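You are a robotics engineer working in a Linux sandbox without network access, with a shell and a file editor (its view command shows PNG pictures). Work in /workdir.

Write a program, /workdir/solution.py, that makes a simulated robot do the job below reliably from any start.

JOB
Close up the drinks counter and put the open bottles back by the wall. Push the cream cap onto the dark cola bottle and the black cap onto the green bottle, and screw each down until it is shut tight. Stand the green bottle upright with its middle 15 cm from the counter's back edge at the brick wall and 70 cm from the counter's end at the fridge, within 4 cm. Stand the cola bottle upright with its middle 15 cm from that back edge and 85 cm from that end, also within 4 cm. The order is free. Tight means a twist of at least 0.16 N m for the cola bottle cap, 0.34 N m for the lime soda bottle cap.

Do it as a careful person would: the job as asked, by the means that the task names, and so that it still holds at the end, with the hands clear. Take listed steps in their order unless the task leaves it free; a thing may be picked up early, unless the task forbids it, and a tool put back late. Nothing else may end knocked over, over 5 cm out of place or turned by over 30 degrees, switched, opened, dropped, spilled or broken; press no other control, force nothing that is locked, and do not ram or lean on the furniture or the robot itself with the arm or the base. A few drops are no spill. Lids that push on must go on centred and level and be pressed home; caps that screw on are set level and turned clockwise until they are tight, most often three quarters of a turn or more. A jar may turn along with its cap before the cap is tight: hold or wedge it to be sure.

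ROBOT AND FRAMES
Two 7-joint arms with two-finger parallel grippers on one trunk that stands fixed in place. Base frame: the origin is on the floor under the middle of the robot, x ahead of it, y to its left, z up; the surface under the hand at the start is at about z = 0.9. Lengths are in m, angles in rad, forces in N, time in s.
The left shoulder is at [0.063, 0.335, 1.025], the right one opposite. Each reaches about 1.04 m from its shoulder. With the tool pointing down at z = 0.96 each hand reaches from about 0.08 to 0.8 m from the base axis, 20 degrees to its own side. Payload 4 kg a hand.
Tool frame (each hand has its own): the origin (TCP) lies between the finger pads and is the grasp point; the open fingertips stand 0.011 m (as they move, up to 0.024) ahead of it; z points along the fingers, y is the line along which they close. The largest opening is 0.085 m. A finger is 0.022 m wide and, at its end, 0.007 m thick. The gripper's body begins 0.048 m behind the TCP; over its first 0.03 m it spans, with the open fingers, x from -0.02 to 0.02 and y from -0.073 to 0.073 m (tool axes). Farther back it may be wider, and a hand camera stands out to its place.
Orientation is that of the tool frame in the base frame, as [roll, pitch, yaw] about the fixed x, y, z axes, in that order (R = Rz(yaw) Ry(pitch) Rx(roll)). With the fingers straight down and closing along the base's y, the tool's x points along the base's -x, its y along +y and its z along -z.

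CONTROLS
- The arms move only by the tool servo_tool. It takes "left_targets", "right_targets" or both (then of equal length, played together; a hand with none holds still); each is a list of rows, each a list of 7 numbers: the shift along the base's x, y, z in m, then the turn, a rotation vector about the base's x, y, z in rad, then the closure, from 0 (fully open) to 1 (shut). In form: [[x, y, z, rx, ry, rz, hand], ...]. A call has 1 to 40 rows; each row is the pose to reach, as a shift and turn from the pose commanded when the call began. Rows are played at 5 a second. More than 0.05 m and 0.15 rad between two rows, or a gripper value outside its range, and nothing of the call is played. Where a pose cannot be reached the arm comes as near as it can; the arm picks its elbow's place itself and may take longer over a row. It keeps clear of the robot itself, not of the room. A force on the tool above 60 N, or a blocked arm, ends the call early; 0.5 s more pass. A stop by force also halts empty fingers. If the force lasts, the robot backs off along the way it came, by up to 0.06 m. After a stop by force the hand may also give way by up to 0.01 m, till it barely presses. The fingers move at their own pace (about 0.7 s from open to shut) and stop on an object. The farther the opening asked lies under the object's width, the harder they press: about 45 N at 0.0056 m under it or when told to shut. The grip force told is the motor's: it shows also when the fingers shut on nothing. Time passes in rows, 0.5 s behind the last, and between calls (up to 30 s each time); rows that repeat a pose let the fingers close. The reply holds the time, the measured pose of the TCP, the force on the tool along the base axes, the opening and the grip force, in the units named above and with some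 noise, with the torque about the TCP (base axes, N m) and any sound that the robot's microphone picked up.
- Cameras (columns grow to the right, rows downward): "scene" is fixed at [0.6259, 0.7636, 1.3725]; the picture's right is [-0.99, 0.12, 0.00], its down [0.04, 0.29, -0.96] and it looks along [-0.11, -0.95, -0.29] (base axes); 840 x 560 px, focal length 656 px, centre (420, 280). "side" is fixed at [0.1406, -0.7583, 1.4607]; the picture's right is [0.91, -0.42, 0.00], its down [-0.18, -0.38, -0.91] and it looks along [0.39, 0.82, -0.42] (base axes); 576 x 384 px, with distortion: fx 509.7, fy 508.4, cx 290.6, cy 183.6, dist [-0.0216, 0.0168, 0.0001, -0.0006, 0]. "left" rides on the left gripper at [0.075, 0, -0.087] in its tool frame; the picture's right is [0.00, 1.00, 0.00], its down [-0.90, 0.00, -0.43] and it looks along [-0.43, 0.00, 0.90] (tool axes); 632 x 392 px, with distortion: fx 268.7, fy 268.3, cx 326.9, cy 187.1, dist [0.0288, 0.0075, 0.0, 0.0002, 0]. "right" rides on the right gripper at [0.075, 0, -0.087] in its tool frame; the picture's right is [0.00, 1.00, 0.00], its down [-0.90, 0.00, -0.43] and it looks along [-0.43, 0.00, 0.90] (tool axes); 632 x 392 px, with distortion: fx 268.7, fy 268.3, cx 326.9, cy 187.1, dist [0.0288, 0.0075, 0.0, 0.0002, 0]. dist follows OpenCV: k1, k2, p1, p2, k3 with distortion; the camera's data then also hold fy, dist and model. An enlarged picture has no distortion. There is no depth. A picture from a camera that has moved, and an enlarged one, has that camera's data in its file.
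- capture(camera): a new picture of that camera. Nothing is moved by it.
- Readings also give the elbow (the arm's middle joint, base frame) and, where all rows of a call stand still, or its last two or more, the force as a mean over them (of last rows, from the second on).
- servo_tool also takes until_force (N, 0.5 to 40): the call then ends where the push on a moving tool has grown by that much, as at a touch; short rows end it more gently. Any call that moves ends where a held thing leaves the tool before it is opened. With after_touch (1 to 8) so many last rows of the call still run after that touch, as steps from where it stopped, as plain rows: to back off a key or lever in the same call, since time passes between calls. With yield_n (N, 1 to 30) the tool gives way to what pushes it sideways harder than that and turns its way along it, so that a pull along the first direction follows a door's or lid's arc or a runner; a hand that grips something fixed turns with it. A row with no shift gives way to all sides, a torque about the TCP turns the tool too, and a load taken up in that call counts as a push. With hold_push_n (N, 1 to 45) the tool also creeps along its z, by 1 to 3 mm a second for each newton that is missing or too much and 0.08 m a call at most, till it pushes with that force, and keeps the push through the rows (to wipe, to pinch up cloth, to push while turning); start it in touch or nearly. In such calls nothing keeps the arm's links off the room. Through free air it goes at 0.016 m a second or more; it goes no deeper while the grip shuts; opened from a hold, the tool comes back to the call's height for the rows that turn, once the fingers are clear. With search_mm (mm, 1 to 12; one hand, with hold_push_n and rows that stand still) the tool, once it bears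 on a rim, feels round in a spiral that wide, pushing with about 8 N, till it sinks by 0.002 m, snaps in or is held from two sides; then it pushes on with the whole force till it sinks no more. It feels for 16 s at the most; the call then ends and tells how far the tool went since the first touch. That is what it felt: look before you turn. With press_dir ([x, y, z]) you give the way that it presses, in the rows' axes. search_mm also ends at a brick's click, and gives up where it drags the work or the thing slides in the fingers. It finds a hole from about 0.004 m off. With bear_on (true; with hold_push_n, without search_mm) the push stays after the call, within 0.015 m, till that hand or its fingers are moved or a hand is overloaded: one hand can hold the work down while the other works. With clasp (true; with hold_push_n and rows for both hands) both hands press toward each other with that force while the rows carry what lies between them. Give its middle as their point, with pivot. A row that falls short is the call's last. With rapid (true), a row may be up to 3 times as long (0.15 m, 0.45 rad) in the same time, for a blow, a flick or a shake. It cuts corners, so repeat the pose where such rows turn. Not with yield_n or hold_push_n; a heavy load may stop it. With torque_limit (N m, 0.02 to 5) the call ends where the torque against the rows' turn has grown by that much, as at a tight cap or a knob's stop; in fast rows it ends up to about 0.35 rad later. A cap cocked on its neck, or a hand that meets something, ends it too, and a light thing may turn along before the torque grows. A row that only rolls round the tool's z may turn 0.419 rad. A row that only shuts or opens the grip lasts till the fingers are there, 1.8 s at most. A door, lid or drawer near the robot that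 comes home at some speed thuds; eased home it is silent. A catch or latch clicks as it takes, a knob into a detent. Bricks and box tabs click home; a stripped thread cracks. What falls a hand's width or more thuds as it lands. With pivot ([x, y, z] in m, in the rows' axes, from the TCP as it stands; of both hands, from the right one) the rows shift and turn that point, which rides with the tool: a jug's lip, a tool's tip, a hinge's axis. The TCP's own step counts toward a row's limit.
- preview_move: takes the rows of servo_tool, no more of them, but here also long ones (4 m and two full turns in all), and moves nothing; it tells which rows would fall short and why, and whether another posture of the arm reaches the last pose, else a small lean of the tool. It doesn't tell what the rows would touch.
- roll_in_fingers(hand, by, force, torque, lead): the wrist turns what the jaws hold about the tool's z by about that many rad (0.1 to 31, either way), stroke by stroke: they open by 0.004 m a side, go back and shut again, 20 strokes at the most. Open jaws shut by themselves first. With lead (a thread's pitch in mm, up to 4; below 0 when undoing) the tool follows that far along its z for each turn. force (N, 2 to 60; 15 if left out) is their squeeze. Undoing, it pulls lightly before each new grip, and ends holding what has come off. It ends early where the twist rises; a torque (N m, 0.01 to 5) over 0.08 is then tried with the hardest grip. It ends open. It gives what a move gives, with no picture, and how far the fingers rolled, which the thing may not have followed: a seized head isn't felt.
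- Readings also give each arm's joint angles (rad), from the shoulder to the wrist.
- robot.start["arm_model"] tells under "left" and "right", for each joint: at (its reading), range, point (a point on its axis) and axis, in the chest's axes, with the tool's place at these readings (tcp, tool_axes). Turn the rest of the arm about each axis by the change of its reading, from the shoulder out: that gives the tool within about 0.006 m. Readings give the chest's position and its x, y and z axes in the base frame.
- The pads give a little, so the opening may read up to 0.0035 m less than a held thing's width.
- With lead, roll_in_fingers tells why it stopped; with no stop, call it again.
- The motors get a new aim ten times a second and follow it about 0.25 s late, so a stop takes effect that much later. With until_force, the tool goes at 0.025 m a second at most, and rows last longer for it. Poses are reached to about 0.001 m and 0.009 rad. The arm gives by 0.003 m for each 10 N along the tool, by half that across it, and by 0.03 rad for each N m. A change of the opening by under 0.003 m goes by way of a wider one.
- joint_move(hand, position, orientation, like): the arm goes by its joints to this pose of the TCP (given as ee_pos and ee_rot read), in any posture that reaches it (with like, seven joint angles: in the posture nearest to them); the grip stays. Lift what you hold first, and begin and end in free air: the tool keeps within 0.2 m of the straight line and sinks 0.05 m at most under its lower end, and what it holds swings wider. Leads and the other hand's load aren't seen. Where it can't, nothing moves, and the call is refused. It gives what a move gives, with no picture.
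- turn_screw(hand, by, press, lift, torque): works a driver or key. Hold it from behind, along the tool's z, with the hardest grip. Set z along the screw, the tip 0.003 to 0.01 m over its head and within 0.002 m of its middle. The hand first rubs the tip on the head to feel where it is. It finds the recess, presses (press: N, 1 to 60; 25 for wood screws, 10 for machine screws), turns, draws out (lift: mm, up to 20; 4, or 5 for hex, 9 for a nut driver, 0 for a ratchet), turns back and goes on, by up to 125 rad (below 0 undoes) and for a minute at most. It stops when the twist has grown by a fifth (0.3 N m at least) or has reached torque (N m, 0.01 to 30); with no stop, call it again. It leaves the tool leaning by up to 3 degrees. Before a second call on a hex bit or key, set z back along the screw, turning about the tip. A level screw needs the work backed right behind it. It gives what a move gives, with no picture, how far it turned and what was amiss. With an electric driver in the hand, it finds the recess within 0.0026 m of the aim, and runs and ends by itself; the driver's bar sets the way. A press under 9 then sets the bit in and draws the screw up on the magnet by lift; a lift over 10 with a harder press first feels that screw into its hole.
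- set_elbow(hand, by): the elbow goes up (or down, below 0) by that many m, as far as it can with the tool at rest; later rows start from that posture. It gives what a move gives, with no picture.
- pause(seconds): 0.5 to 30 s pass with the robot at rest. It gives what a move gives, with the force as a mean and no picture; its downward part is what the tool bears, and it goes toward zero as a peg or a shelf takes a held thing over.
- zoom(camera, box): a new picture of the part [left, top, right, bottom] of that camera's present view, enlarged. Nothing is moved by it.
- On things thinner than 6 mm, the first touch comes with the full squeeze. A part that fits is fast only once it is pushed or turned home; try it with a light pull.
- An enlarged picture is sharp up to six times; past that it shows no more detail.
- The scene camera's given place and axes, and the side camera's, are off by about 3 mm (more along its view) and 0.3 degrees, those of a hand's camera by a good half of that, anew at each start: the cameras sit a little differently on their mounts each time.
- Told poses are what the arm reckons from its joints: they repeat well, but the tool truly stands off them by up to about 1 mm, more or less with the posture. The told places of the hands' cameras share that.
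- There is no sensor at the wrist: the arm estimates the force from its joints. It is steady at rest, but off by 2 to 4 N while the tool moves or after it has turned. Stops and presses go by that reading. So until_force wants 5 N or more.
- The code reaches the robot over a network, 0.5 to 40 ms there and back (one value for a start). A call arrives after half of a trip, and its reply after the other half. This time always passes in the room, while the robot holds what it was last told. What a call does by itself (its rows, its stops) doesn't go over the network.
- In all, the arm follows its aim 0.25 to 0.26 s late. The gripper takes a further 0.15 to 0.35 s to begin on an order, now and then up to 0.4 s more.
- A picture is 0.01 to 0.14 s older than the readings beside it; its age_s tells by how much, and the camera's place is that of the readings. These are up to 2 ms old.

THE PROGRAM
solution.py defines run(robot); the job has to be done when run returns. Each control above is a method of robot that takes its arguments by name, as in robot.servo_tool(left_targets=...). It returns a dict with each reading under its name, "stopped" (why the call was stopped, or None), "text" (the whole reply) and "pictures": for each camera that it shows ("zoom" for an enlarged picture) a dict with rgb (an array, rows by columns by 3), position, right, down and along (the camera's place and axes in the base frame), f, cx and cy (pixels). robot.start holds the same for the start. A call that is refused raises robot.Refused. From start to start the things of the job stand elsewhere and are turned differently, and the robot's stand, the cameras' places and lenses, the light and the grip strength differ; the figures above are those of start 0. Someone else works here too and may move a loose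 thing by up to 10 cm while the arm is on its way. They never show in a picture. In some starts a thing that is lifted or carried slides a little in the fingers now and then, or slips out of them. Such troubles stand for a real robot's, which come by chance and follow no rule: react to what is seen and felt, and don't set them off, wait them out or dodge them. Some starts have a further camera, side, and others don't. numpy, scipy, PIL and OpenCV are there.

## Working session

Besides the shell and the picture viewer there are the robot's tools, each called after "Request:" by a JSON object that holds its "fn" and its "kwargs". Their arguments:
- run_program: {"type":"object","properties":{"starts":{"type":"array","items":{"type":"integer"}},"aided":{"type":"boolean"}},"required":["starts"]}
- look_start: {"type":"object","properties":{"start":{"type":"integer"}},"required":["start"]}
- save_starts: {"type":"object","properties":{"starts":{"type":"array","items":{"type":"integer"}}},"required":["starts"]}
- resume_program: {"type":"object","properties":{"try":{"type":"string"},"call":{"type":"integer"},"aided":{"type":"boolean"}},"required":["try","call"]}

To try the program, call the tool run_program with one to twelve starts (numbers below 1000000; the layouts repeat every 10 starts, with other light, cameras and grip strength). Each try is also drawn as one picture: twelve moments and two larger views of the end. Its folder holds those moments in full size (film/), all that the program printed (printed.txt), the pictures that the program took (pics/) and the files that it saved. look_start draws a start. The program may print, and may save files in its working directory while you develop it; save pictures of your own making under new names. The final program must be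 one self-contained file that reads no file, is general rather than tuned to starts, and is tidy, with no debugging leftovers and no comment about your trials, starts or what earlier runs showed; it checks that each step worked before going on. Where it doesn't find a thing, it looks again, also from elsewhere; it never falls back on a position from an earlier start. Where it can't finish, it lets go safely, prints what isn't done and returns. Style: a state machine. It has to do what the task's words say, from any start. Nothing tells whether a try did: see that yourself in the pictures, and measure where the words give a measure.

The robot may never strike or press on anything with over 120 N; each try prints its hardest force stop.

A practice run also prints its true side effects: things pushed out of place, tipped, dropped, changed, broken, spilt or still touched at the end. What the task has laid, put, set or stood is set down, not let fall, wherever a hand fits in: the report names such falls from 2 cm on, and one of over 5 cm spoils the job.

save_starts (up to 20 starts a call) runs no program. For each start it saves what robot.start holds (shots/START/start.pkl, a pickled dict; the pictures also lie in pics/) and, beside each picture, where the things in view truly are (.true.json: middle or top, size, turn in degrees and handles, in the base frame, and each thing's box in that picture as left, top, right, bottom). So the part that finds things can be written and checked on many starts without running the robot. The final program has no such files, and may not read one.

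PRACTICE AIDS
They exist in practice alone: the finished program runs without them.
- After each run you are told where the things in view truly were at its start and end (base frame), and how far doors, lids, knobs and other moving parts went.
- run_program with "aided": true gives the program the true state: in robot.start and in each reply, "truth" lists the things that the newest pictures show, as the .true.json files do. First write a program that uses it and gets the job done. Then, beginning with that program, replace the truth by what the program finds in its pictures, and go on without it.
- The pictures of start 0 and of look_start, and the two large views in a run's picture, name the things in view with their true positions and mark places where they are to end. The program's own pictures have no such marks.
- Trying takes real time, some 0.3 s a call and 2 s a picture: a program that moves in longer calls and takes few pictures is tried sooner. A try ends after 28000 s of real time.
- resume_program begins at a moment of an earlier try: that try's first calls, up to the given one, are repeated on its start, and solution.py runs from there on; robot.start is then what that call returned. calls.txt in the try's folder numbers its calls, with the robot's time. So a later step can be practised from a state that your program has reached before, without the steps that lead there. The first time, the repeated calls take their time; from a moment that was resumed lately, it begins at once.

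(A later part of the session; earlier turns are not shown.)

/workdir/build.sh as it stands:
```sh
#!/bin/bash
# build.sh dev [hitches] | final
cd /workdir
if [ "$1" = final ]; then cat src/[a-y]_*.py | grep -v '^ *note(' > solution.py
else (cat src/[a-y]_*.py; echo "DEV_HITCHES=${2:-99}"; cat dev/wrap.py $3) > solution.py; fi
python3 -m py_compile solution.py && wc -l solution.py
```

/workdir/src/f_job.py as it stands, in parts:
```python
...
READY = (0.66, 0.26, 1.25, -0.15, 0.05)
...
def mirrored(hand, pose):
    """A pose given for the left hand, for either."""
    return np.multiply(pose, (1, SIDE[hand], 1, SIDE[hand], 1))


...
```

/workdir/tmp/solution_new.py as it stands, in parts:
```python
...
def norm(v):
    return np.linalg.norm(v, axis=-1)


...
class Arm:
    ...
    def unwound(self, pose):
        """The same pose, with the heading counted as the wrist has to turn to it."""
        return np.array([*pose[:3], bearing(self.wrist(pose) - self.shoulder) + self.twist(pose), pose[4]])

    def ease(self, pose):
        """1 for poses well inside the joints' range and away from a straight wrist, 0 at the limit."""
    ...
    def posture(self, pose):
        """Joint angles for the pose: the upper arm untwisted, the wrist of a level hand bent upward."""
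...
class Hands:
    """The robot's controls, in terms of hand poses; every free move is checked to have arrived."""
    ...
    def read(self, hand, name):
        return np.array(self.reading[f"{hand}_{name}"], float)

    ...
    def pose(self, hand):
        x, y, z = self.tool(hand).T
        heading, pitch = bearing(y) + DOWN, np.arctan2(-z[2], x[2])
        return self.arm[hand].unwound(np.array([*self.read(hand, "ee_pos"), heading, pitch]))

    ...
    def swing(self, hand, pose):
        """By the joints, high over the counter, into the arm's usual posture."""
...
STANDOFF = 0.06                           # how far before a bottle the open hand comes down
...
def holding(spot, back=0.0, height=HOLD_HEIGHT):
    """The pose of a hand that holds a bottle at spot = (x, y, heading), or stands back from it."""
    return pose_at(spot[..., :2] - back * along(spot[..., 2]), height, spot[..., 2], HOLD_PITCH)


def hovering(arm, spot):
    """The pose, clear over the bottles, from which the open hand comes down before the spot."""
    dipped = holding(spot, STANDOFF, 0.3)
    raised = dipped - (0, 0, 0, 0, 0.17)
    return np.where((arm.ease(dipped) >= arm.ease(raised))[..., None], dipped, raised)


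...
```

Request:
{"fn": "run_program", "kwargs": {"starts": [80,83,86,88], "aided": true}}

```text
start 80: the program ran to its end; ended at 657 s after 291 calls; force stops 0; side effects: none; picture: runs/049_start80/film.png
truly, at the start (base frame, m): cola bottle middle [0.54, 0.111, 0.987], turned 59.0 degrees; lime soda bottle middle [0.599, -0.095, 0.998], turned 37.0 degrees; counter top [0.61, 0.137, 0.9], turned -90.0 degrees; cola bottle cap middle [0.41, 0.09, 0.907], turned -90.0 degrees; lime soda bottle cap middle [0.41, -0.27, 0.907], turned -90.0 degrees; stirrer tub lid middle [0.579, -0.311, 0.904], turned -90.0 degrees
truly, at the end (base frame, m): cola bottle middle [0.897, 0.033, 0.987], turned -4.0 degrees; lime soda bottle middle [0.894, -0.117, 0.998], turned 45.0 degrees; counter top [0.61, 0.137, 0.9], turned -90.0 degrees; coffee jar lid middle [0.8, 0.335, 1.053], turned -90.0 degrees; mug middle [0.65, 0.35, 0.947], turned -110.0 degrees; stirrer tub lid middle [0.579, -0.311, 0.904], turned -90.0 degrees; cola bottle cap middle [0.897, 0.033, 1.071], turned 120.0 degrees; coffee jar middle [0.8, 0.335, 0.981], turned -90.0 degrees; coffee stirrer middle [0.718, -0.383, 0.958], turned 105.0 degrees; coffee stirrer middle [0.715, -0.392, 0.958], turned 126.0 degrees; paper cup middle [0.55, 0.48, 0.956], turned -90.0 degrees; coffee stirrer middle [0.71, -0.405, 0.96], turned 160.0 degrees; coffee stirrer middle [0.728, -0.372, 0.958], turned 84.0 degrees; coffee stirrer middle [0.714, -0.403, 0.959], turned 136.0 degrees; coffee stirrer middle [0.725, -0.382, 0.956], turned 110.0 degrees; coffee stirrer middle [0.722, -0.389, 0.957], turned 133.0 degrees
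truly, parts that move: kettle lid turns from 0 (shut) to 82 (open) degrees: -0 at the start, -0 to -0 on the way, -0 at the end; kettle switch turns from 0 (shut) to 14 (open) degrees: 0 at the start, 0 to 0 on the way, 0 at the end
set_cap: the black cap did not go over the neck

start 83: the program ran to its end; ended at 821 s after 371 calls; force stops 0; side effects: none; picture: runs/049_start83/film.png
truly, at the start (base frame, m): cola bottle middle [0.491, 0.109, 0.987], turned 138.0 degrees; lime soda bottle middle [0.673, 0.061, 0.998], turned 42.0 degrees; counter top [0.66, 0.137, 0.9], turned -90.0 degrees; lime soda bottle cap middle [0.46, -0.094, 0.907], turned -90.0 degrees; cola bottle cap middle [0.46, 0.266, 0.907], turned -90.0 degrees
truly, at the end (base frame, m): cola bottle middle [0.951, 0.033, 0.987], turned 100.0 degrees; lime soda bottle middle [0.943, -0.102, 0.998], turned 88.0 degrees; counter top [0.66, 0.137, 0.9], turned -90.0 degrees; stirrer tub lid middle [0.629, -0.311, 0.904], turned -90.0 degrees; coffee stirrer middle [0.778, -0.372, 0.958], turned 84.0 degrees; coffee stirrer middle [0.768, -0.383, 0.958], turned 105.0 degrees; coffee stirrer middle [0.791, -0.362, 0.959], turned 52.0 degrees; coffee stirrer middle [0.79, -0.365, 0.959], turned 58.0 degrees; lime soda bottle cap middle [0.943, -0.102, 1.092], turned 104.0 degrees; coffee stirrer middle [0.765, -0.392, 0.958], turned 126.0 degrees; coffee stirrer middle [0.775, -0.383, 0.956], turned 110.0 degrees; coffee stirrer middle [0.786, -0.373, 0.956], turned 93.0 degrees; coffee stirrer middle [0.772, -0.389, 0.957], turned 133.0 degrees; coffee stirrer middle [0.792, -0.37, 0.956], turned 45.0 degrees; coffee stirrer middle [0.76, -0.405, 0.96], turned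 160.0 degrees; paper cup middle [0.6, 0.48, 0.956], turned -90.0 degrees
truly, parts that move: kettle switch turns from 0 (shut) to 14 (open) degrees: 0 at the start, 0 to 0 on the way, 0 at the end; kettle lid turns from 0 (shut) to 82 (open) degrees: -0 at the start, -0 to -0 on the way, -0 at the end
set_cap: the cream cap did not go over the neck
set_cap: the black cap did not go over the neck

start 86: the program ran to its end; ended at 631 s after 281 calls; force stops 0; side effects: none; picture: runs/049_start86/film.png
truly, at the start (base frame, m): cola bottle middle [0.641, 0.153, 0.987], turned -71.0 degrees; lime soda bottle middle [0.408, -0.005, 0.998], turned -56.0 degrees; counter top [0.61, 0.237, 0.9], turned -90.0 degrees; lime soda bottle cap middle [0.41, -0.164, 0.907], turned -90.0 degrees; cola bottle cap middle [0.41, 0.196, 0.907], turned -90.0 degrees; stirrer tub lid middle [0.579, -0.211, 0.904], turned -90.0 degrees
truly, at the end (base frame, m): cola bottle middle [0.891, 0.127, 0.987], turned -75.0 degrees; lime soda bottle middle [0.893, -0.026, 0.998], turned 14.0 degrees; counter top [0.61, 0.237, 0.9], turned -90.0 degrees; stirrer tub lid middle [0.579, -0.211, 0.904], turned -90.0 degrees; cola bottle cap middle [0.891, 0.127, 1.071], turned -19.0 degrees; coffee stirrer middle [0.71, -0.305, 0.96], turned 160.0 degrees; coffee stirrer middle [0.715, -0.292, 0.958], turned 126.0 degrees; coffee stirrer middle [0.714, -0.303, 0.959], turned 136.0 degrees; coffee stirrer middle [0.718, -0.283, 0.958], turned 105.0 degrees; coffee stirrer middle [0.717, -0.303, 0.959], turned 142.0 degrees; straw dispenser lid middle [0.503, -0.438, 0.914], turned -117.0 degrees; coffee stirrer middle [0.722, -0.289, 0.957], turned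 133.0 degrees; coffee stirrer middle [0.72, -0.299, 0.957], turned 144.0 degrees; coffee stirrer middle [0.728, -0.272, 0.958], turned 84.0 degrees; coffee stirrer middle [0.725, -0.282, 0.956], turned 110.0 degrees; coffee jar lid middle [0.8, 0.435, 1.053], turned -90.0 degrees
truly, parts that move: front dispenser knob turns from 0 (shut) to 165 (open) degrees: 0 at the start, 0 to 0 on the way, 0 at the end
set_cap: the black cap did not go over the neck

start 88: the program ran to its end; ended at 824 s after 366 calls; force stops 0; side effects: none; picture: runs/049_start88/film.png
truly, at the start (base frame, m): cola bottle middle [0.635, 0.024, 0.987], turned 79.0 degrees; lime soda bottle middle [0.516, -0.025, 0.998], turned 92.0 degrees; counter top [0.61, 0.087, 0.9], turned -90.0 degrees; cola bottle cap middle [0.348, 0.1, 0.907], turned -90.0 degrees; lime soda bottle cap middle [0.348, -0.26, 0.907], turned -90.0 degrees; stirrer tub lid middle [0.579, -0.361, 0.904], turned -90.0 degrees; mug middle [0.65, 0.3, 0.947], turned -110.0 degrees
truly, at the end (base frame, m): cola bottle middle [0.906, -0.028, 0.987], turned 119.0 degrees; lime soda bottle middle [0.906, -0.178, 0.998], turned 97.0 degrees; counter top [0.61, 0.087, 0.9], turned -90.0 degrees; coffee jar lid middle [0.8, 0.285, 1.053], turned -90.0 degrees; mug middle [0.65, 0.3, 0.947], turned -110.0 degrees; coffee jar middle [0.8, 0.285, 0.981], turned -90.0 degrees; stirrer tub lid middle [0.579, -0.361, 0.904], turned -90.0 degrees; paper cup middle [0.55, 0.43, 0.956], turned -90.0 degrees; cola bottle cap middle [0.906, -0.028, 1.071], turned -122.0 degrees; coffee stirrer middle [0.718, -0.433, 0.958], turned 105.0 degrees; coffee stirrer middle [0.728, -0.422, 0.958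], turned 84.0 degrees; coffee stirrer middle [0.715, -0.442, 0.958], turned 126.0 degrees; coffee stirrer middle [0.741, -0.412, 0.959], turned 52.0 degrees; coffee stirrer middle [0.74, -0.415, 0.959], turned 58.0 degrees; coffee stirrer middle [0.71, -0.455, 0.96], turned 160.0 degrees; coffee stirrer middle [0.725, -0.432, 0.956], turned 110.0 degrees
truly, parts that move: kettle lid turns from 0 (shut) to 82 (open) degrees: -0 at the start, -0 to -0 on the way, -0 at the end; kettle switch turns from 0 (shut) to 14 (open) degrees: 0 at the start, 0 to 0 on the way, 0 at the end
set_cap: the black cap did not go over the neck
set_cap: the cream cap did not go over the neck
```

```bash
cd /workdir && for d in runs/049_*; do echo == $d; grep -iE '# (MISS|ridden|sunk|searched|twist)|PRINT|thud|crack' $d/log.txt | cut -c7-110 | tr '\n' ';'; echo; grep -E 'T (cola|lime soda) bottle( cap)? \[' $d/log.txt | awk '{print $NF}' | sort -n | tail -1; done
```

```text
== runs/049_start80
# MISS green bottle [ -3.615  -10.5549];# ridden 0.0;# sunk 0.0005 True;# searched 0.0009 True;# searched 0.0004 True;PRINT set_cap: the black cap did not go over the neck;# ridden 0.0009;# sunk 0.0071 True;# twist 0.85 -0.0559;# MISS cola bottle [-4.2308 -3.7367];# ridden 0.0;# sunk 0.0006 True;# searched 0.0009 True;# searched 0.0092 True;# twist 0.725 0.6784;
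1
== runs/049_start83
# MISS cola bottle [-9.7523 -1.9453];# ridden 0.0;# sunk 0.0006 True;# searched 0.0009 True;# searched 0.0006 True;PRINT set_cap: the cream cap did not go over the neck;# ridden 0.0;# sunk 0.0085 True;# twist 0.49 0.6765;# MISS green bottle [-7.1876  0.5227];# ridden 0.0002;# sunk -0.0002 True;# searched 0.0001 True;# searched -0.0004 True;PRINT set_cap: the black cap did not go over the neck;# ridden 0.0004;# sunk -0.0002 True;# searched 0.0081 True;# twist 0.47 0.5718;# twist 0.585 0.3748;
2
== runs/049_start86
# MISS green bottle [ 0.4344 -9.5777];# ridden 0.0;# sunk 0.0004 True;# searched 0.0005 True;# searched 0.0007 True;PRINT set_cap: the black cap did not go over the neck;# ridden 0.0;# sunk 0.0082 True;# twist 0.63 -0.6802;# MISS cola bottle [-4.5105  3.9285];# ridden 0.0006;# sunk -0.0002 True;# searched 0.0079 True;# twist 0.7 0.6722;
1
== runs/049_start88
# MISS green bottle [-1.4831  5.2516];# ridden 0.0028;# sunk -0.0002 True;# searched 0.001 True;# searched 0.0012 True;PRINT set_cap: the black cap did not go over the neck;# ridden 0.0004;# sunk 0.0093 True;# twist 0.68 0.5758;# MISS cola bottle [5.9165 0.5358];# ridden 0.0013;# sunk 0.0002 True;# searched 0.0001 True;# searched 0.0 True;PRINT set_cap: the cream cap did not go over the neck;# ridden 0.0;# sunk 0.0084 True;# twist 0.785 0.6462;
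2
```

```bash
cd /workdir && ./build.sh final && awk 'length>120{print "long "FNR}' solution.py; grep -n 'note(\|truth\|open(\|_log' solution.py; cp solution.py tmp/solution_050.py; rm -rf src_050; cp -r src src_050
```

```text
1487 solution.py
```

Request:
{"fn": "run_program", "kwargs": {"starts": [5120,6231,7342,8453,9564,10675,11786,12897,13908,14019]}}

```text
start 5120: the program ran to its end; ended at 457 s after 217 calls; force stops 0; side effects: none; picture: runs/050_start5120/film.png
truly, at the start (base frame, m): cola bottle middle [0.54, 0.111, 0.987], turned 59.0 degrees; lime soda bottle middle [0.599, -0.095, 0.998], turned 37.0 degrees; counter top [0.61, 0.138, 0.9], turned -90.0 degrees; cola bottle cap middle [0.41, 0.09, 0.907], turned -90.0 degrees; lime soda bottle cap middle [0.41, -0.27, 0.907], turned -90.0 degrees; stirrer tub lid middle [0.579, -0.31, 0.904], turned -90.0 degrees
truly, at the end (base frame, m): cola bottle middle [0.901, 0.028, 0.987], turned -1.0 degrees; lime soda bottle middle [0.9, -0.123, 0.998], turned 62.0 degrees; counter top [0.61, 0.138, 0.9], turned -90.0 degrees; coffee jar lid middle [0.8, 0.335, 1.053], turned -90.0 degrees; mug middle [0.65, 0.35, 0.947], turned -110.0 degrees; stirrer tub lid middle [0.579, -0.31, 0.904], turned -90.0 degrees; coffee jar middle [0.8, 0.335, 0.981], turned -90.0 degrees; cola bottle cap middle [0.901, 0.028, 1.071], turned -171.0 degrees; coffee stirrer middle [0.718, -0.383, 0.958], turned 105.0 degrees; coffee stirrer middle [0.715, -0.392, 0.958], turned 126.0 degrees; paper cup middle [0.55, 0.48, 0.956], turned -90.0 degrees; coffee stirrer middle [0.71, -0.405, 0.96], turned 160.0 degrees; coffee stirrer middle [0.728, -0.371, 0.958], turned 84.0 degrees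; coffee stirrer middle [0.714, -0.402, 0.959], turned 136.0 degrees; coffee stirrer middle [0.725, -0.382, 0.956], turned 110.0 degrees; coffee stirrer middle [0.722, -0.389, 0.957], turned 133.0 degrees
truly, parts that move: kettle lid turns from 0 (shut) to 82 (open) degrees: -0 at the start, -0 to -0 on the way, -0 at the end; kettle switch turns from 0 (shut) to 14 (open) degrees: 0 at the start, 0 to 0 on the way, 0 at the end; outlet test button slides from 0 (shut) to 2 (open) mm: 0 at the start, 0 to 0 on the way, 0 at the end; outlet reset button slides from 0 (shut) to 2 (open) mm: 0 at the start, 0 to 0 on the way, 0 at the end

start 6231: the program ran to its end; ended at 555 s after 262 calls; force stops 0; side effects: none; picture: runs/050_start6231/film.png
truly, at the start (base frame, m): cola bottle middle [0.525, 0.186, 0.987], turned -92.0 degrees; lime soda bottle middle [0.496, 0.085, 0.998], turned 103.0 degrees; counter top [0.61, 0.137, 0.9], turned -90.0 degrees; lime soda bottle cap middle [0.41, -0.099, 0.907], turned -90.0 degrees; cola bottle cap middle [0.41, 0.261, 0.907], turned -90.0 degrees; stirrer tub lid middle [0.579, -0.311, 0.904], turned -90.0 degrees
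truly, at the end (base frame, m): cola bottle middle [0.903, 0.021, 0.987], turned -83.0 degrees; lime soda bottle middle [0.903, -0.108, 0.998], turned 129.0 degrees; counter top [0.61, 0.137, 0.9], turned -90.0 degrees; stirrer tub lid middle [0.579, -0.311, 0.904], turned -90.0 degrees; lime soda bottle cap middle [0.903, -0.108, 1.092], turned 95.0 degrees; coffee stirrer middle [0.741, -0.362, 0.959], turned 52.0 degrees; coffee stirrer middle [0.728, -0.372, 0.958], turned 84.0 degrees; coffee stirrer middle [0.74, -0.365, 0.959], turned 58.0 degrees; coffee stirrer middle [0.718, -0.383, 0.958], turned 105.0 degrees; mug middle [0.65, 0.35, 0.947], turned -110.0 degrees; coffee stirrer middle [0.725, -0.382, 0.956], turned 110.0 degrees; coffee stirrer middle [0.742, -0.37, 0.956], turned 45.0 degrees; coffee stirrer middle [0.757, -0.365, 0.958], turned 28.0 degrees; coffee stirrer middle [0.71, -0.405, 0.96], turned 160.0 degrees; paper cup middle [0.55, 0.48, 0.956], turned -90.0 degrees; water bottle cap middle [0.939, -0.213, 1.104], turned -85.0 degrees
truly, parts that move: kettle switch turns from 0 (shut) to 14 (open) degrees: 0 at the start, 0 to 0 on the way, 0 at the end; kettle lid turns from 0 (shut) to 82 (open) degrees: -0 at the start, -0 to -0 on the way, -0 at the end

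start 7342: the program ran to its end; ended at 450 s after 219 calls; force stops 0; side effects: none; picture: runs/050_start7342/film.png
truly, at the start (base frame, m): cola bottle middle [0.285, -0.159, 0.987], turned 67.0 degrees; lime soda bottle middle [0.402, -0.277, 0.998], turned 120.0 degrees; counter top [0.61, 0.087, 0.9], turned -90.0 degrees; cola bottle cap middle [0.328, 0.1, 0.907], turned -90.0 degrees; lime soda bottle cap middle [0.328, -0.26, 0.907], turned -90.0 degrees; mug middle [0.65, 0.3, 0.947], turned -110.0 degrees
truly, at the end (base frame, m): cola bottle middle [0.9, -0.02, 0.987], turned 149.0 degrees; lime soda bottle middle [0.895, -0.169, 0.998], turned -168.0 degrees; counter top [0.61, 0.087, 0.9], turned -90.0 degrees; lime soda bottle cap middle [0.895, -0.169, 1.092], turned -111.0 degrees; paper cup middle [0.55, 0.43, 0.956], turned -90.0 degrees; mug middle [0.65, 0.3, 0.947], turned -110.0 degrees; stirrer tub lid middle [0.579, -0.361, 0.904], turned -90.0 degrees; water bottle cap middle [0.857, -0.374, 1.104], turned -85.0 degrees; coffee jar lid middle [0.8, 0.285, 1.053], turned -90.0 degrees; cola bottle cap middle [0.9, -0.02, 1.071], turned 67.0 degrees; coffee stirrer middle [0.741, -0.412, 0.959], turned 52.0 degrees; coffee stirrer middle [0.74, -0.415, 0.959], turned 58.0 degrees; coffee stirrer middle [0.728, -0.422, 0.958], turned 84.0 degrees; coffee stirrer middle [0.718, -0.433, 0.958], turned 105.0 degrees; coffee stirrer middle [0.746, -0.417, 0.957], turned 58.0 degrees; coffee stirrer middle [0.736, -0.423, 0.956], turned 93.0 degrees
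truly, parts that move: kettle lid turns from 0 (shut) to 82 (open) degrees: -0 at the start, -0 to -0 on the way, -0 at the end; kettle switch turns from 0 (shut) to 14 (open) degrees: 0 at the start, 0 to 0 on the way, 0 at the end

start 8453: the program ran to its end; ended at 465 s after 216 calls; force stops 0; side effects: none; picture: runs/050_start8453/film.png
truly, at the start (base frame, m): cola bottle middle [0.491, 0.109, 0.987], turned 138.0 degrees; lime soda bottle middle [0.673, 0.061, 0.998], turned 42.0 degrees; counter top [0.66, 0.137, 0.9], turned -90.0 degrees; lime soda bottle cap middle [0.46, -0.094, 0.907], turned -90.0 degrees; cola bottle cap middle [0.46, 0.266, 0.907], turned -90.0 degrees; stirrer tub lid middle [0.629, -0.311, 0.904], turned -90.0 degrees
truly, at the end (base frame, m): cola bottle middle [0.958, 0.028, 0.987], turned 105.0 degrees; lime soda bottle middle [0.954, -0.103, 0.998], turned 75.0 degrees; counter top [0.66, 0.137, 0.9], turned -90.0 degrees; stirrer tub lid middle [0.629, -0.311, 0.904], turned -90.0 degrees; coffee stirrer middle [0.778, -0.372, 0.958], turned 84.0 degrees; coffee stirrer middle [0.768, -0.383, 0.958], turned 105.0 degrees; coffee stirrer middle [0.791, -0.362, 0.959], turned 52.0 degrees; coffee stirrer middle [0.79, -0.365, 0.959], turned 58.0 degrees; coffee stirrer middle [0.765, -0.392, 0.958], turned 126.0 degrees; coffee stirrer middle [0.775, -0.383, 0.956], turned 110.0 degrees; coffee stirrer middle [0.786, -0.373, 0.956], turned 93.0 degrees; coffee stirrer middle [0.772, -0.389, 0.957], turned 133.0 degrees; coffee stirrer middle [0.792, -0.37, 0.956], turned 45.0 degrees; coffee stirrer middle [0.76, -0.405, 0.96], turned 160.0 degrees; paper cup middle [0.6, 0.48,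 0.956], turned -90.0 degrees; mug middle [0.7, 0.35, 0.947], turned -110.0 degrees
truly, parts that move: top wide unit drawer slides from 0 (shut) to 685 (open) mm: 0 at the start, 0 to 0 on the way, 0 at the end; second wide unit drawer slides from 0 (shut) to 685 (open) mm: 0 at the start, 0 to 0 on the way, 0 at the end; kettle switch turns from 0 (shut) to 14 (open) degrees: 0 at the start, 0 to 0 on the way, 0 at the end; kettle lid turns from 0 (shut) to 82 (open) degrees: -0 at the start, -0 to -0 on the way, -0 at the end

start 9564: the program ran to its end; ended at 439 s after 216 calls; force stops 0; side effects: none; picture: runs/050_start9564/film.png
truly, at the start (base frame, m): cola bottle middle [0.366, 0.096, 0.987], turned -27.0 degrees; lime soda bottle middle [0.667, 0.078, 0.998], turned -17.0 degrees; counter top [0.61, 0.087, 0.9], turned -90.0 degrees; lime soda bottle cap middle [0.41, -0.16, 0.907], turned -90.0 degrees; cola bottle cap middle [0.41, 0.2, 0.907], turned -90.0 degrees; paper cup middle [0.55, 0.43, 0.956], turned -90.0 degrees; mug middle [0.65, 0.3, 0.947], turned -110.0 degrees; stirrer tub lid middle [0.579, -0.361, 0.904], turned -90.0 degrees
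truly, at the end (base frame, m): cola bottle middle [0.898, -0.023, 0.987], turned -94.0 degrees; lime soda bottle middle [0.9, -0.155, 0.998], turned -32.0 degrees; counter top [0.61, 0.087, 0.9], turned -90.0 degrees; lime soda bottle cap middle [0.9, -0.155, 1.092], turned 88.0 degrees; paper cup middle [0.55, 0.43, 0.956], turned -90.0 degrees; mug middle [0.65, 0.3, 0.947], turned -110.0 degrees; stirrer tub lid middle [0.579, -0.361, 0.904], turned -90.0 degrees; cola bottle cap middle [0.898, -0.023, 1.071], turned -75.0 degrees; coffee jar lid middle [0.8, 0.285, 1.053], turned -90.0 degrees; coffee stirrer middle [0.741, -0.412, 0.959], turned 52.0 degrees; coffee stirrer middle [0.74, -0.415, 0.959], turned 58.0 degrees; coffee stirrer middle [0.728, -0.422, 0.958], turned 84.0 degrees; water bottle cap middle [0.939, -0.274, 1.104], turned -85.0 degrees; coffee stirrer middle [0.718, -0.433, 0.958], turned 105.0 degrees; coffee stirrer middle [0.746, -0.417, 0.957], turned 58.0 degrees; coffee stirrer middle [0.736, -0.423, 0.956], turned 93.0 degrees
truly, parts that move: second wide unit drawer slides from 0 (shut) to 685 (open) mm: 0 at the start, 0 to 0 on the way, 0 at the end; kettle switch turns from 0 (shut) to 14 (open) degrees: 0 at the start, 0 to 0 on the way, 0 at the end; kettle lid turns from 0 (shut) to 82 (open) degrees: -0 at the start, -0 to -0 on the way, -0 at the end

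start 10675: the program ran to its end; ended at 540 s after 264 calls; force stops 0; side effects: none; picture: runs/050_start10675/film.png
truly, at the start (base frame, m): cola bottle middle [0.545, -0.027, 0.987], turned -152.0 degrees; lime soda bottle middle [0.397, -0.304, 0.998], turned 64.0 degrees; counter top [0.61, 0.137, 0.9], turned -90.0 degrees; cola bottle cap middle [0.329, 0.15, 0.907], turned -90.0 degrees; lime soda bottle cap middle [0.329, -0.21, 0.907], turned -90.0 degrees; stirrer tub lid middle [0.579, -0.311, 0.904], turned -90.0 degrees; straw dispenser lid middle [0.503, -0.538, 0.914], turned -117.0 degrees; coffee stirrer middle [0.71, -0.405, 0.96], turned 160.0 degrees; coffee stirrer middle [0.715, -0.392, 0.958], turned 126.0 degrees; coffee stirrer middle [0.718, -0.383, 0.958], turned 105.0 degrees; coffee stirrer middle [0.714, -0.403, 0.959], turned 136.0 degrees; coffee stirrer middle [0.717, -0.403, 0.959], turned 142.0 degrees; coffee stirrer middle [0.722, -0.389, 0.957], turned 133.0 degrees; coffee stirrer middle [0.728, -0.372, 0.958], turned 84.0 degrees; coffee stirrer middle [0.72, -0.399, 0.957], turned 144.0 degrees; coffee stirrer middle [0.725, -0.382, 0.956], turned 110.0 degrees
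truly, at the end (base frame, m): cola bottle middle [0.893, 0.029, 0.987], turned -165.0 degrees; lime soda bottle middle [0.903, -0.121, 0.998], turned 125.0 degrees; counter top [0.61, 0.137, 0.9], turned -90.0 degrees; coffee jar lid middle [0.8, 0.335, 1.053], turned -90.0 degrees; mug middle [0.65, 0.35, 0.947], turned -110.0 degrees; stirrer tub lid middle [0.579, -0.311, 0.904], turned -90.0 degrees; cola bottle cap middle [0.893, 0.029, 1.071], turned -56.0 degrees; coffee jar middle [0.8, 0.335, 0.981], turned -90.0 degrees; coffee stirrer middle [0.718, -0.383, 0.958], turned 105.0 degrees; paper cup middle [0.55, 0.48, 0.956], turned -90.0 degrees; coffee stirrer middle [0.715, -0.392, 0.958], turned 126.0 degrees; coffee stirrer middle [0.71, -0.405, 0.96], turned 160.0 degrees; coffee stirrer middle [0.728, -0.372, 0.958], turned 84.0 degrees; coffee stirrer middle [0.714, -0.403, 0.959], turned 136.0 degrees; coffee stirrer middle [0.725, -0.382, 0.956], turned 110.0 degrees; coffee stirrer middle [0.722, -0.389, 0.957], turned 133.0 degrees
truly, parts that move: top wide unit drawer slides from 0 (shut) to 685 (open) mm: 0 at the start, 0 to 0 on the way, 0 at the end; second wide unit drawer slides from 0 (shut) to 685 (open) mm: 0 at the start, 0 to 0 on the way, 0 at the end; kettle lid turns from 0 (shut) to 82 (open) degrees: -0 at the start, -0 to -0 on the way, -0 at the end; kettle switch turns from 0 (shut) to 14 (open) degrees: 0 at the start, 0 to 0 on the way, 0 at the end

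start 11786: the program ran to its end; ended at 433 s after 208 calls; force stops 0; side effects: none; picture: runs/050_start11786/film.png
truly, at the start (base frame, m): cola bottle middle [0.641, 0.153, 0.987], turned -71.0 degrees; lime soda bottle middle [0.408, -0.005, 0.998], turned -56.0 degrees; counter top [0.61, 0.237, 0.9], turned -90.0 degrees; lime soda bottle cap middle [0.41, -0.164, 0.907], turned -90.0 degrees; cola bottle cap middle [0.41, 0.196, 0.907], turned -90.0 degrees; stirrer tub lid middle [0.579, -0.211, 0.904], turned -90.0 degrees
truly, at the end (base frame, m): cola bottle middle [0.896, 0.126, 0.987], turned -69.0 degrees; lime soda bottle middle [0.9, -0.024, 0.998], turned 14.0 degrees; counter top [0.61, 0.237, 0.9], turned -90.0 degrees; stirrer tub lid middle [0.579, -0.211, 0.904], turned -90.0 degrees; cola bottle cap middle [0.896, 0.126, 1.071], turned -10.0 degrees; coffee stirrer middle [0.71, -0.305, 0.96], turned 160.0 degrees; coffee stirrer middle [0.715, -0.292, 0.958], turned 126.0 degrees; coffee stirrer middle [0.714, -0.303, 0.959], turned 136.0 degrees; coffee stirrer middle [0.718, -0.283, 0.958], turned 105.0 degrees; straw dispenser lid middle [0.503, -0.438, 0.914], turned -117.0 degrees; coffee stirrer middle [0.722, -0.289, 0.957], turned 133.0 degrees; coffee stirrer middle [0.72, -0.299, 0.957], turned 144.0 degrees; coffee stirrer middle [0.728, -0.272, 0.958], turned 84.0 degrees; coffee stirrer middle [0.725, -0.282, 0.956], turned 110.0 degrees; coffee jar lid middle [0.8, 0.435, 1.053], turned -90.0 degrees; coffee stirrer middle [0.731, -0.282, 0.955], turned 113.0 degrees
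truly, parts that move: front dispenser knob turns from 0 (shut) to 165 (open) degrees: 0 at the start, 0 to 0 on the way, 0 at the end; top wide unit drawer slides from 0 (shut) to 685 (open) mm: 0 at the start, 0 to 0 on the way, 0 at the end; second wide unit drawer slides from 0 (shut) to 685 (open) mm: 0 at the start, 0 to 0 on the way, 0 at the end

start 12897: the program ran to its end; ended at 601 s after 290 calls; force stops 0; side effects: none; picture: runs/050_start12897/film.png
truly, at the start (base frame, m): cola bottle middle [0.394, -0.026, 0.987], turned -146.0 degrees; lime soda bottle middle [0.425, -0.207, 0.998], turned -78.0 degrees; counter top [0.61, 0.138, 0.9], turned -90.0 degrees; cola bottle cap middle [0.362, 0.15, 0.907], turned -90.0 degrees; lime soda bottle cap middle [0.362, -0.21, 0.907], turned -90.0 degrees; stirrer tub lid middle [0.579, -0.31, 0.904], turned -90.0 degrees; straw dispenser lid middle [0.503, -0.538, 0.914], turned -117.0 degrees; coffee stirrer middle [0.71, -0.405, 0.96], turned 160.0 degrees; coffee stirrer middle [0.715, -0.392, 0.958], turned 126.0 degrees; coffee stirrer middle [0.718, -0.383, 0.958], turned 105.0 degrees; coffee stirrer middle [0.714, -0.402, 0.959], turned 136.0 degrees; coffee stirrer middle [0.722, -0.389, 0.957], turned 133.0 degrees; coffee stirrer middle [0.728, -0.371, 0.958], turned 84.0 degrees; coffee stirrer middle [0.725, -0.382, 0.956], turned 110.0 degrees; coffee stirrer middle [0.72, -0.399, 0.957], turned 144.0 degrees
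truly, at the end (base frame, m): cola bottle middle [0.909, 0.025, 0.987], turned 169.0 degrees; lime soda bottle middle [0.911, -0.125, 0.998], turned 2.0 degrees; counter top [0.61, 0.138, 0.9], turned -90.0 degrees; coffee jar lid middle [0.8, 0.335, 1.053], turned -90.0 degrees; mug middle [0.65, 0.35, 0.947], turned -110.0 degrees; stirrer tub lid middle [0.579, -0.31, 0.904], turned -90.0 degrees; coffee jar middle [0.8, 0.335, 0.981], turned -90.0 degrees; cola bottle cap middle [0.909, 0.025, 1.071], turned -80.0 degrees; coffee stirrer middle [0.718, -0.383, 0.958], turned 105.0 degrees; coffee stirrer middle [0.715, -0.392, 0.958], turned 126.0 degrees; coffee stirrer middle [0.71, -0.405, 0.96], turned 160.0 degrees; coffee stirrer middle [0.728, -0.371, 0.958], turned 84.0 degrees; paper cup middle [0.55, 0.48, 0.956], turned -90.0 degrees; coffee stirrer middle [0.714, -0.402, 0.959], turned 136.0 degrees; coffee stirrer middle [0.725, -0.382, 0.956], turned 110.0 degrees; coffee stirrer middle [0.722, -0.389, 0.957], turned 133.0 degrees
truly, parts that move: kettle lid turns from 0 (shut) to 82 (open) degrees: -0 at the start, -0 to -0 on the way, -0 at the end; kettle switch turns from 0 (shut) to 14 (open) degrees: 0 at the start, 0 to 0 on the way, 0 at the end; top wide unit drawer slides from 0 (shut) to 685 (open) mm: 0 at the start, 0 to 0 on the way, 0 at the end; second wide unit drawer slides from 0 (shut) to 685 (open) mm: 0 at the start, 0 to 0 on the way, 0 at the end
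take_bottle: joint_move was refused: it found no way there; nothing moved

start 13908: the program ran to its end; ended at 464 s after 216 calls; force stops 0; side effects: none; picture: runs/050_start13908/film.png
truly, at the start (base frame, m): cola bottle middle [0.635, 0.024, 0.987], turned 79.0 degrees; lime soda bottle middle [0.516, -0.025, 0.998], turned 92.0 degrees; counter top [0.61, 0.087, 0.9], turned -90.0 degrees; cola bottle cap middle [0.348, 0.1, 0.907], turned -90.0 degrees; lime soda bottle cap middle [0.348, -0.26, 0.907], turned -90.0 degrees; paper cup middle [0.55, 0.43, 0.956], turned -90.0 degrees; mug middle [0.65, 0.3, 0.947], turned -110.0 degrees; stirrer tub lid middle [0.579, -0.361, 0.904], turned -90.0 degrees
truly, at the end (base frame, m): cola bottle middle [0.9, -0.014, 0.987], turned 146.0 degrees; lime soda bottle middle [0.895, -0.168, 0.998], turned 92.0 degrees; counter top [0.61, 0.087, 0.9], turned -90.0 degrees; coffee jar lid middle [0.8, 0.285, 1.053], turned -90.0 degrees; mug middle [0.65, 0.3, 0.947], turned -110.0 degrees; coffee jar middle [0.8, 0.285, 0.981], turned -90.0 degrees; stirrer tub lid middle [0.579, -0.361, 0.904], turned -90.0 degrees; paper cup middle [0.55, 0.43, 0.956], turned -90.0 degrees; cola bottle cap middle [0.9, -0.014, 1.071], turned -99.0 degrees; coffee stirrer middle [0.718, -0.433, 0.958], turned 105.0 degrees; coffee stirrer middle [0.728, -0.422, 0.958], turned 84.0 degrees; coffee stirrer middle [0.715, -0.442, 0.958], turned 126.0 degrees; coffee stirrer middle [0.741, -0.412, 0.959], turned 52.0 degrees; coffee stirrer middle [0.74, -0.415, 0.959], turned 58.0 degrees; coffee stirrer middle [0.71, -0.455, 0.96], turned 160.0 degrees; coffee stirrer middle [0.725, -0.432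, 0.956], turned 110.0 degrees
truly, parts that move: kettle lid turns from 0 (shut) to 82 (open) degrees: -0 at the start, -0 to -0 on the way, -0 at the end; kettle switch turns from 0 (shut) to 14 (open) degrees: 0 at the start, 0 to 0 on the way, 0 at the end; top wide unit drawer slides from 0 (shut) to 685 (open) mm: 0 at the start, 0 to 0 on the way, 0 at the end; second wide unit drawer slides from 0 (shut) to 685 (open) mm: 0 at the start, 0 to 0 on the way, 0 at the end

start 14019: the program ran to its end; ended at 439 s after 215 calls; force stops 0; side effects: none; picture: runs/050_start14019/film.png
truly, at the start (base frame, m): cola bottle middle [0.518, 0.062, 0.987], turned -165.0 degrees; lime soda bottle middle [0.635, 0.037, 0.998], turned 14.0 degrees; counter top [0.61, 0.187, 0.9], turned -90.0 degrees; lime soda bottle cap middle [0.41, -0.195, 0.907], turned -90.0 degrees; cola bottle cap middle [0.41, 0.165, 0.907], turned -90.0 degrees; stirrer tub lid middle [0.579, -0.261, 0.904], turned -90.0 degrees
truly, at the end (base frame, m): cola bottle middle [0.895, 0.077, 0.987], turned -137.0 degrees; lime soda bottle middle [0.891, -0.072, 0.998], turned 75.0 degrees; counter top [0.61, 0.187, 0.9], turned -90.0 degrees; stirrer tub lid middle [0.579, -0.261, 0.904], turned -90.0 degrees; coffee stirrer middle [0.728, -0.322, 0.958], turned 84.0 degrees; coffee stirrer middle [0.718, -0.333, 0.958], turned 105.0 degrees; coffee stirrer middle [0.741, -0.312, 0.959], turned 52.0 degrees; coffee stirrer middle [0.74, -0.315, 0.959], turned 58.0 degrees; coffee stirrer middle [0.715, -0.342, 0.958], turned 126.0 degrees; coffee stirrer middle [0.725, -0.332, 0.956], turned 110.0 degrees; coffee stirrer middle [0.736, -0.323, 0.956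], turned 93.0 degrees; coffee stirrer middle [0.722, -0.339, 0.957], turned 133.0 degrees; coffee stirrer middle [0.71, -0.355, 0.96], turned 160.0 degrees; coffee stirrer middle [0.742, -0.32, 0.956], turned 45.0 degrees; coffee stirrer middle [0.746, -0.317, 0.957], turned 58.0 degrees; coffee stirrer middle [0.714, -0.353, 0.959], turned 136.0 degrees
truly, parts that move: kettle lid turns from 0 (shut) to 82 (open) degrees: -0 at the start, -0 to -0 on the way, -0 at the end
```

```bash
cd /workdir && python3 tmp/slips.py runs/050_*; cat > tmp/capcrop.py <<'E'
import glob, json, cv2, numpy as np
def sheet(run, ends):
    cols=[]
    for s,(c,g,(cx,cy)) in ends.items():
        print(s,'off mm',round(1000*np.hypot(c[0]-cx-.29,c[1]-cy+.107)),round(1000*np.hypot(g[0]-cx-.29,g[1]-cy+.257)),end='; ')
        js=sorted(glob.glob(f'/workdir/runs/{run}_start{s}/pics/*.json'))[-7:]; col=[]
        for xy,z in ((c,1.066),(g,1.087)):
            best=None
            for j in js:
                m=json.load(open(j)); P=np.array([*xy,z])-m['position']; l=np.array([m['right'],m['down'],m['along']])@P
                u,v=m['cx']+m['f']*l[0]/l[2],m['cy']+m['f']*l[1]/l[2]
                if l[2]>0 and 30<u<600 and 30<v<260:
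                    sc=np.linalg.norm(P)+0.3*np.hypot(l[0],l[1])/l[2]
                    if best is None or sc<best[0]: best=(sc,j,u,v)
            im=cv2.imread(best[1][:-4]+'png'); t=cv2.resize(cv2.getRectSubPix(im,(56,56),best[2:]),(150,150),interpolation=cv2.INTER_CUBIC)
            t=np.clip(t*1.4,0,255).astype(np.uint8); cv2.putText(t,str(s),(3,15),0,0.5,(0,255,255),1); col.append(t)
        cols.append(np.vstack(col))
    cv2.imwrite(f'/workdir/tmp/caps{run}.png',np.hstack(cols))
E
python3 - <<'E'
import sys; sys.path.insert(0,'/workdir/tmp')
from capcrop import sheet
sheet('050',{5120:((.901,.028),(.9,-.123),(.61,.138)),6231:((.903,.021),(.903,-.108),(.61,.137)),7342:((.9,-.02),(.895,-.169),(.61,.087)),8453:((.958,.028),(.954,-.103),(.66,.137)),9564:((.898,-.023),(.9,-.155),(.61,.087)),10675:((.893,.029),(.903,-.121),(.61,.137)),11786:((.896,.126),(.9,-.024),(.61,.237)),12897:((.909,.025),(.911,-.125),(.61,.138)),13908:((.9,-.014),(.895,-.168),(.61,.087)),14019:((.895,.077),(.891,-.072),(.61,.187))})
E
echo; sed -n 112,150p runs/050_start12897/calls.txt | awk '{printf "%s:%s:%s%s ", $1,$2,substr($4,1,3),$5}'
```

```text
050_start10675 [76/76]: c@97s(0.54,0.11) h88 lean0.00; g@193s(0.52,-0.14) h70 lean0.00; g@293s(0.90,-0.12) h70 lean0.00; c@384s(0.52,0.11) h70 lean0.00; c@485s(0.90,0.03) h84 lean0.15; c@491s(0.89,0.03) h84 lean0.00
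050_start11786 [59/59]: g@192s(0.90,-0.02) h70 lean0.00; c@285s(0.49,0.01) h70 lean0.00; c@386s(0.90,0.13) h70 lean0.00
050_start12897 [82/82]: g@93s(0.54,-0.17) h71 lean0.00; g@205s(0.91,-0.13) h74 lean0.00; c@303s(0.58,-0.01) h71 lean0.00; c@450s(0.56,0.15) h70 lean0.00; c@552s(0.91,0.02) h70 lean0.00
050_start13908 [60/60]: g@93s(0.48,-0.09) h71 lean0.00; g@208s(0.90,-0.17) h70 lean0.00; c@302s(0.51,0.09) h70 lean0.00; c@419s(0.90,-0.02) h69 lean0.00
050_start14019 [60/60]: c@97s(0.48,0.00) h70 lean0.00; c@200s(0.90,0.08) h69 lean0.00; g@292s(0.44,-0.03) h72 lean0.00; g@394s(0.90,-0.07) h73 lean0.00
050_start5120 [60/60]: g@94s(0.48,-0.09) h70 lean0.00; g@196s(0.90,-0.12) h70 lean0.00; c@290s(0.56,0.19) h70 lean0.00; c@410s(0.90,0.03) h71 lean0.00
050_start6231 [75/75]: g@98s(0.58,0.00) h70 lean0.00; c@199s(0.47,0.08) h70 lean0.00; c@318s(0.91,0.02) h69 lean0.00; g@410s(0.36,0.06) h70 lean0.00; g@513s(0.90,-0.11) h71 lean0.00
050_start7342 [60/60]: g@95s(0.52,-0.22) h70 lean0.00; g@211s(0.90,-0.17) h72 lean0.00; c@308s(0.48,-0.06) h71 lean0.00; c@408s(0.90,-0.02) h76 lean0.00
050_start8453 [60/60]: c@96s(0.47,0.09) h69 lean0.00; c@217s(0.96,0.03) h69 lean0.00; g@310s(0.38,0.04) h72 lean0.00; g@421s(0.96,-0.10) h71 lean0.00
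050_start9564 [60/60]: c@100s(0.40,0.04) h70 lean0.00; c@201s(0.90,-0.02) h69 lean0.00; g@292s(0.41,-0.00) h71 lean0.00; g@396s(0.90,-0.16) h70 lean0.00
5120 off mm 3 4; 6231 off mm 9 12; 7342 off mm 0 5; 8453 off mm 8 17; 9564 off mm 4 15; 10675 off mm 7 3; 11786 off mm 6 4; 12897 off mm 11 13; 13908 off mm 6 5; 14019 off mm 6 9; 
112:232.9:joi 113:232.9:cap 114:234.5:ser 115:238.5:joi 116:238.5:cap 117:240.8:joi 118:240.8:cap 119:243.6:joi 120:243.6:cap 121:248.7:joi 122:248.7:cap 123:257.9:joi 124:261.9:joi 125:265.6:joi 126:270.4:joi 127:275.5:joi 128:276.8:ser 129:276.8:cap 130:278.7:ser 131:278.7:cap 132:280.2:ser 133:280.2:cap 134:281.8:ser 135:281.9:cap 136:283.8:ser 137:286.3:ser 138:290.6:joi 139:290.6:cap 140:293.3:joi 141:293.3:cap 142:293.4:cap 143:295.6:ser 144:298.5:ser 145:303.3:ser 146:303.3:cap 147:305.7:ser 148:309.7:joi 149:311.2:ser 150:313.0:ser 
```

View /workdir/tmp/caps050.png

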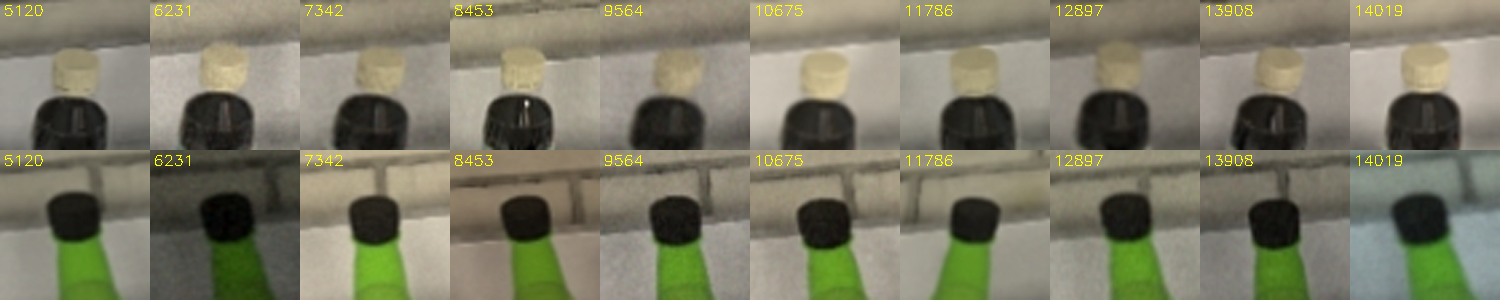

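```bash
cd /workdir && sed -n 150,200p runs/050_start12897/calls.txt | awk '{printf "%s:%s:%s%s ", $1,$2,substr($4,1,3),$5}'; echo; grep -l REFUSED runs/0[3-4]*/log.txt; grep -h -B2 REFUSED runs/0[3-4]*/log.txt | cut -c1-160 | head -20; cmp solution.py runs/050_start12897/solution.py && echo "solution.py is the file that was run"
```

```text
150:313.0:ser 151:315.2:ser 152:320.1:joi 153:321.0:ser 154:325.0:joi 155:325.0:cap 156:330.1:joi 157:330.1:cap 158:332.8:joi 159:332.8:cap 160:333.8:ser 161:337.8:joi 162:337.8:cap 163:340.0:joi 164:340.1:cap 165:342.8:joi 166:342.9:cap 167:347.9:joi 168:347.9:cap 169:358.3:joi 170:359.1:joi 171:360.0:ser 172:366.1:joi 173:367.0:ser 174:371.0:joi 175:371.0:cap 176:373.6:joi 177:373.7:cap 178:378.8:joi 179:378.8:cap 180:379.8:ser 181:385.8:joi 182:385.8:cap 183:390.9:joi 184:390.9:cap 185:393.7:joi 186:393.7:cap 187:396.0:joi 188:396.0:cap 189:407.3:joi 190:410.5:joi 191:414.1:joi 192:418.8:joi 193:422.3:joi 194:423.6:ser 195:423.6:cap 196:425.7:ser 197:425.8:cap 198:427.3:ser 199:427.4:cap 200:428.9:ser 
runs/033_start21/log.txt
runs/039_start21/log.txt
31 t=None look
      view 12
32 press/grip REFUSED 1.0494117647058823 is not a number from 0 to 1
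--
65 t=164.1 let_go/glide/_follow L [0.5322, -0.0347, 0.9706] F[0.1, 1.0, 0.1] M[0.06, 0.05, -0.22] gap 0.0851 0.0N el [ 0.21 -0.02  1.21]
66 t=166.2 let_go/glide/_follow L [0.5323, -0.0343, 1.2001] F[-1.2, -0.9, 0.0] M[-0.05, -0.15, -0.24] gap 0.0851 0.1N el [0.18 0.04 1.3 ]
67 let_go/swing REFUSED it found no way there; nothing moved
solution.py is the file that was run
```

```bash
cd /workdir && cat > dev/probe.py <<'E'

def _run(robot):
    start = dict(pickle.load(open('/workdir/shots/0/start.pkl', 'rb'))) if 'arm_model' not in robot.start else {}
    robot.start = {**start, **robot.start}
    H = Hands(robot); print(H.pose('left'), H.pose('right'))
    h = 'left' if H.pose('left')[4] < 0.5 else 'right'; a = H.arm[h]; rng = np.random.default_rng(1)
    spots = [np.array([.58, -.01, t]) for t in np.arange(-2.4, 2.41, .15)] + [rng.uniform((.3, -.3, -2.4), (.7, .3, 2.4)) for _ in range(130)]
    n = 0
    for s in spots:
        if min(a.ease(holding(s)), a.ease(holding(s, STANDOFF)), a.ease(hovering(a, s))) <= 0: continue
        n += 1
        for tag, p in (('to', hovering(a, s)), ('back', mirrored(h, READY))):
            try: H.swing(h, p)
            except Hitch as e:
                msg = f'{tag} {s.round(2)} {p[4]:.2f} {str(e)[:48]} q {a.posture(p).round(1)}'
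                try:
                    H.swing(h, (H.pose(h) + a.unwound(p)) / 2); H.swing(h, p); msg += ' halves OK'
                except Hitch as e: msg += ' halves FAIL'
                print(msg, H.read(h, 'joint angles').round(1))
    print(n, 'spots')
E
./build.sh dev 8 dev/probe.py
```

```text
1586 solution.py
```

Request:
{"fn": "resume_program", "kwargs": {"try": "050_start12897", "call": 170}}

```text
start 12897: the program ran to its end; ended at 904 s after 116 calls; force stops 0; side effects: none; picture: runs/051_start12897/film.png
truly, at the start (base frame, m): cola bottle middle [0.394, -0.026, 0.987], turned -146.0 degrees; lime soda bottle middle [0.425, -0.207, 0.998], turned -78.0 degrees; counter top [0.61, 0.138, 0.9], turned -90.0 degrees; cola bottle cap middle [0.362, 0.15, 0.907], turned -90.0 degrees; lime soda bottle cap middle [0.362, -0.21, 0.907], turned -90.0 degrees; stirrer tub lid middle [0.579, -0.31, 0.904], turned -90.0 degrees; straw dispenser lid middle [0.503, -0.538, 0.914], turned -117.0 degrees; coffee stirrer middle [0.71, -0.405, 0.96], turned 160.0 degrees; coffee stirrer middle [0.715, -0.392, 0.958], turned 126.0 degrees; coffee stirrer middle [0.718, -0.383, 0.958], turned 105.0 degrees; coffee stirrer middle [0.714, -0.402, 0.959], turned 136.0 degrees; coffee stirrer middle [0.722, -0.389, 0.957], turned 133.0 degrees; coffee stirrer middle [0.728, -0.371, 0.958], turned 84.0 degrees; coffee stirrer middle [0.725, -0.382, 0.956], turned 110.0 degrees; coffee stirrer middle [0.72, -0.399, 0.957], turned 144.0 degrees
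truly, at the end (base frame, m): cola bottle middle [0.575, -0.007, 0.987], turned -137.0 degrees; lime soda bottle middle [0.911, -0.125, 0.998], turned 2.0 degrees; counter top [0.61, 0.138, 0.9], turned -90.0 degrees; water bottle cap middle [0.891, -0.324, 1.104], turned -85.0 degrees; coffee stirrer middle [0.741, -0.362, 0.959], turned 52.0 degrees; coffee stirrer middle [0.74, -0.365, 0.959], turned 58.0 degrees; coffee stirrer middle [0.728, -0.371, 0.958], turned 84.0 degrees; coffee stirrer middle [0.718, -0.383, 0.958], turned 105.0 degrees; coffee stirrer middle [0.746, -0.367, 0.957], turned 58.0 degrees; coffee stirrer middle [0.736, -0.373, 0.956], turned 93.0 degrees; coffee stirrer middle [0.742, -0.37, 0.956], turned 45.0 degrees; coffee stirrer middle [0.725, -0.382, 0.956], turned 110.0 degrees; coffee stirrer middle [0.715, -0.392, 0.958], turned 126.0 degrees; coffee stirrer middle [0.757, -0.365, 0.958], turned 28.0 degrees; lime soda bottle cap middle [0.911, -0.125, 1.092], turned 51.0 degrees; coffee stirrer middle [0.731, -0.382, 0.955], turned 113.0 degrees
truly, parts that move: kettle lid turns from 0 (shut) to 82 (open) degrees: -0 at the start, -0 to -0 on the way, -0 at the end; top wide unit drawer slides from 0 (shut) to 685 (open) mm: 0 at the start, 0 to 0 on the way, 0 at the end; second wide unit drawer slides from 0 (shut) to 685 (open) mm: 0 at the start, 0 to 0 on the way, 0 at the end
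[0.1997 0.5601 1.2398 0.499  1.5658] [ 0.56   -0.1599  1.2299 -0.2025  0.2538]
to [ 0.66 -0.29 -0.94] 0.12 joint_move was refused: it found no way there; n q [ 0.7  0.6  0.   1.4 -1.7 -1.6  1.1] halves OK [ 0.7  0.6  0.   1.5 -1.7 -1.6  1.1]
57 spots
```

```bash
cd /workdir && cp tmp/solution_050.py solution.py && cmp solution.py runs/050_start12897/solution.py && echo restored
```

```text
restored
```

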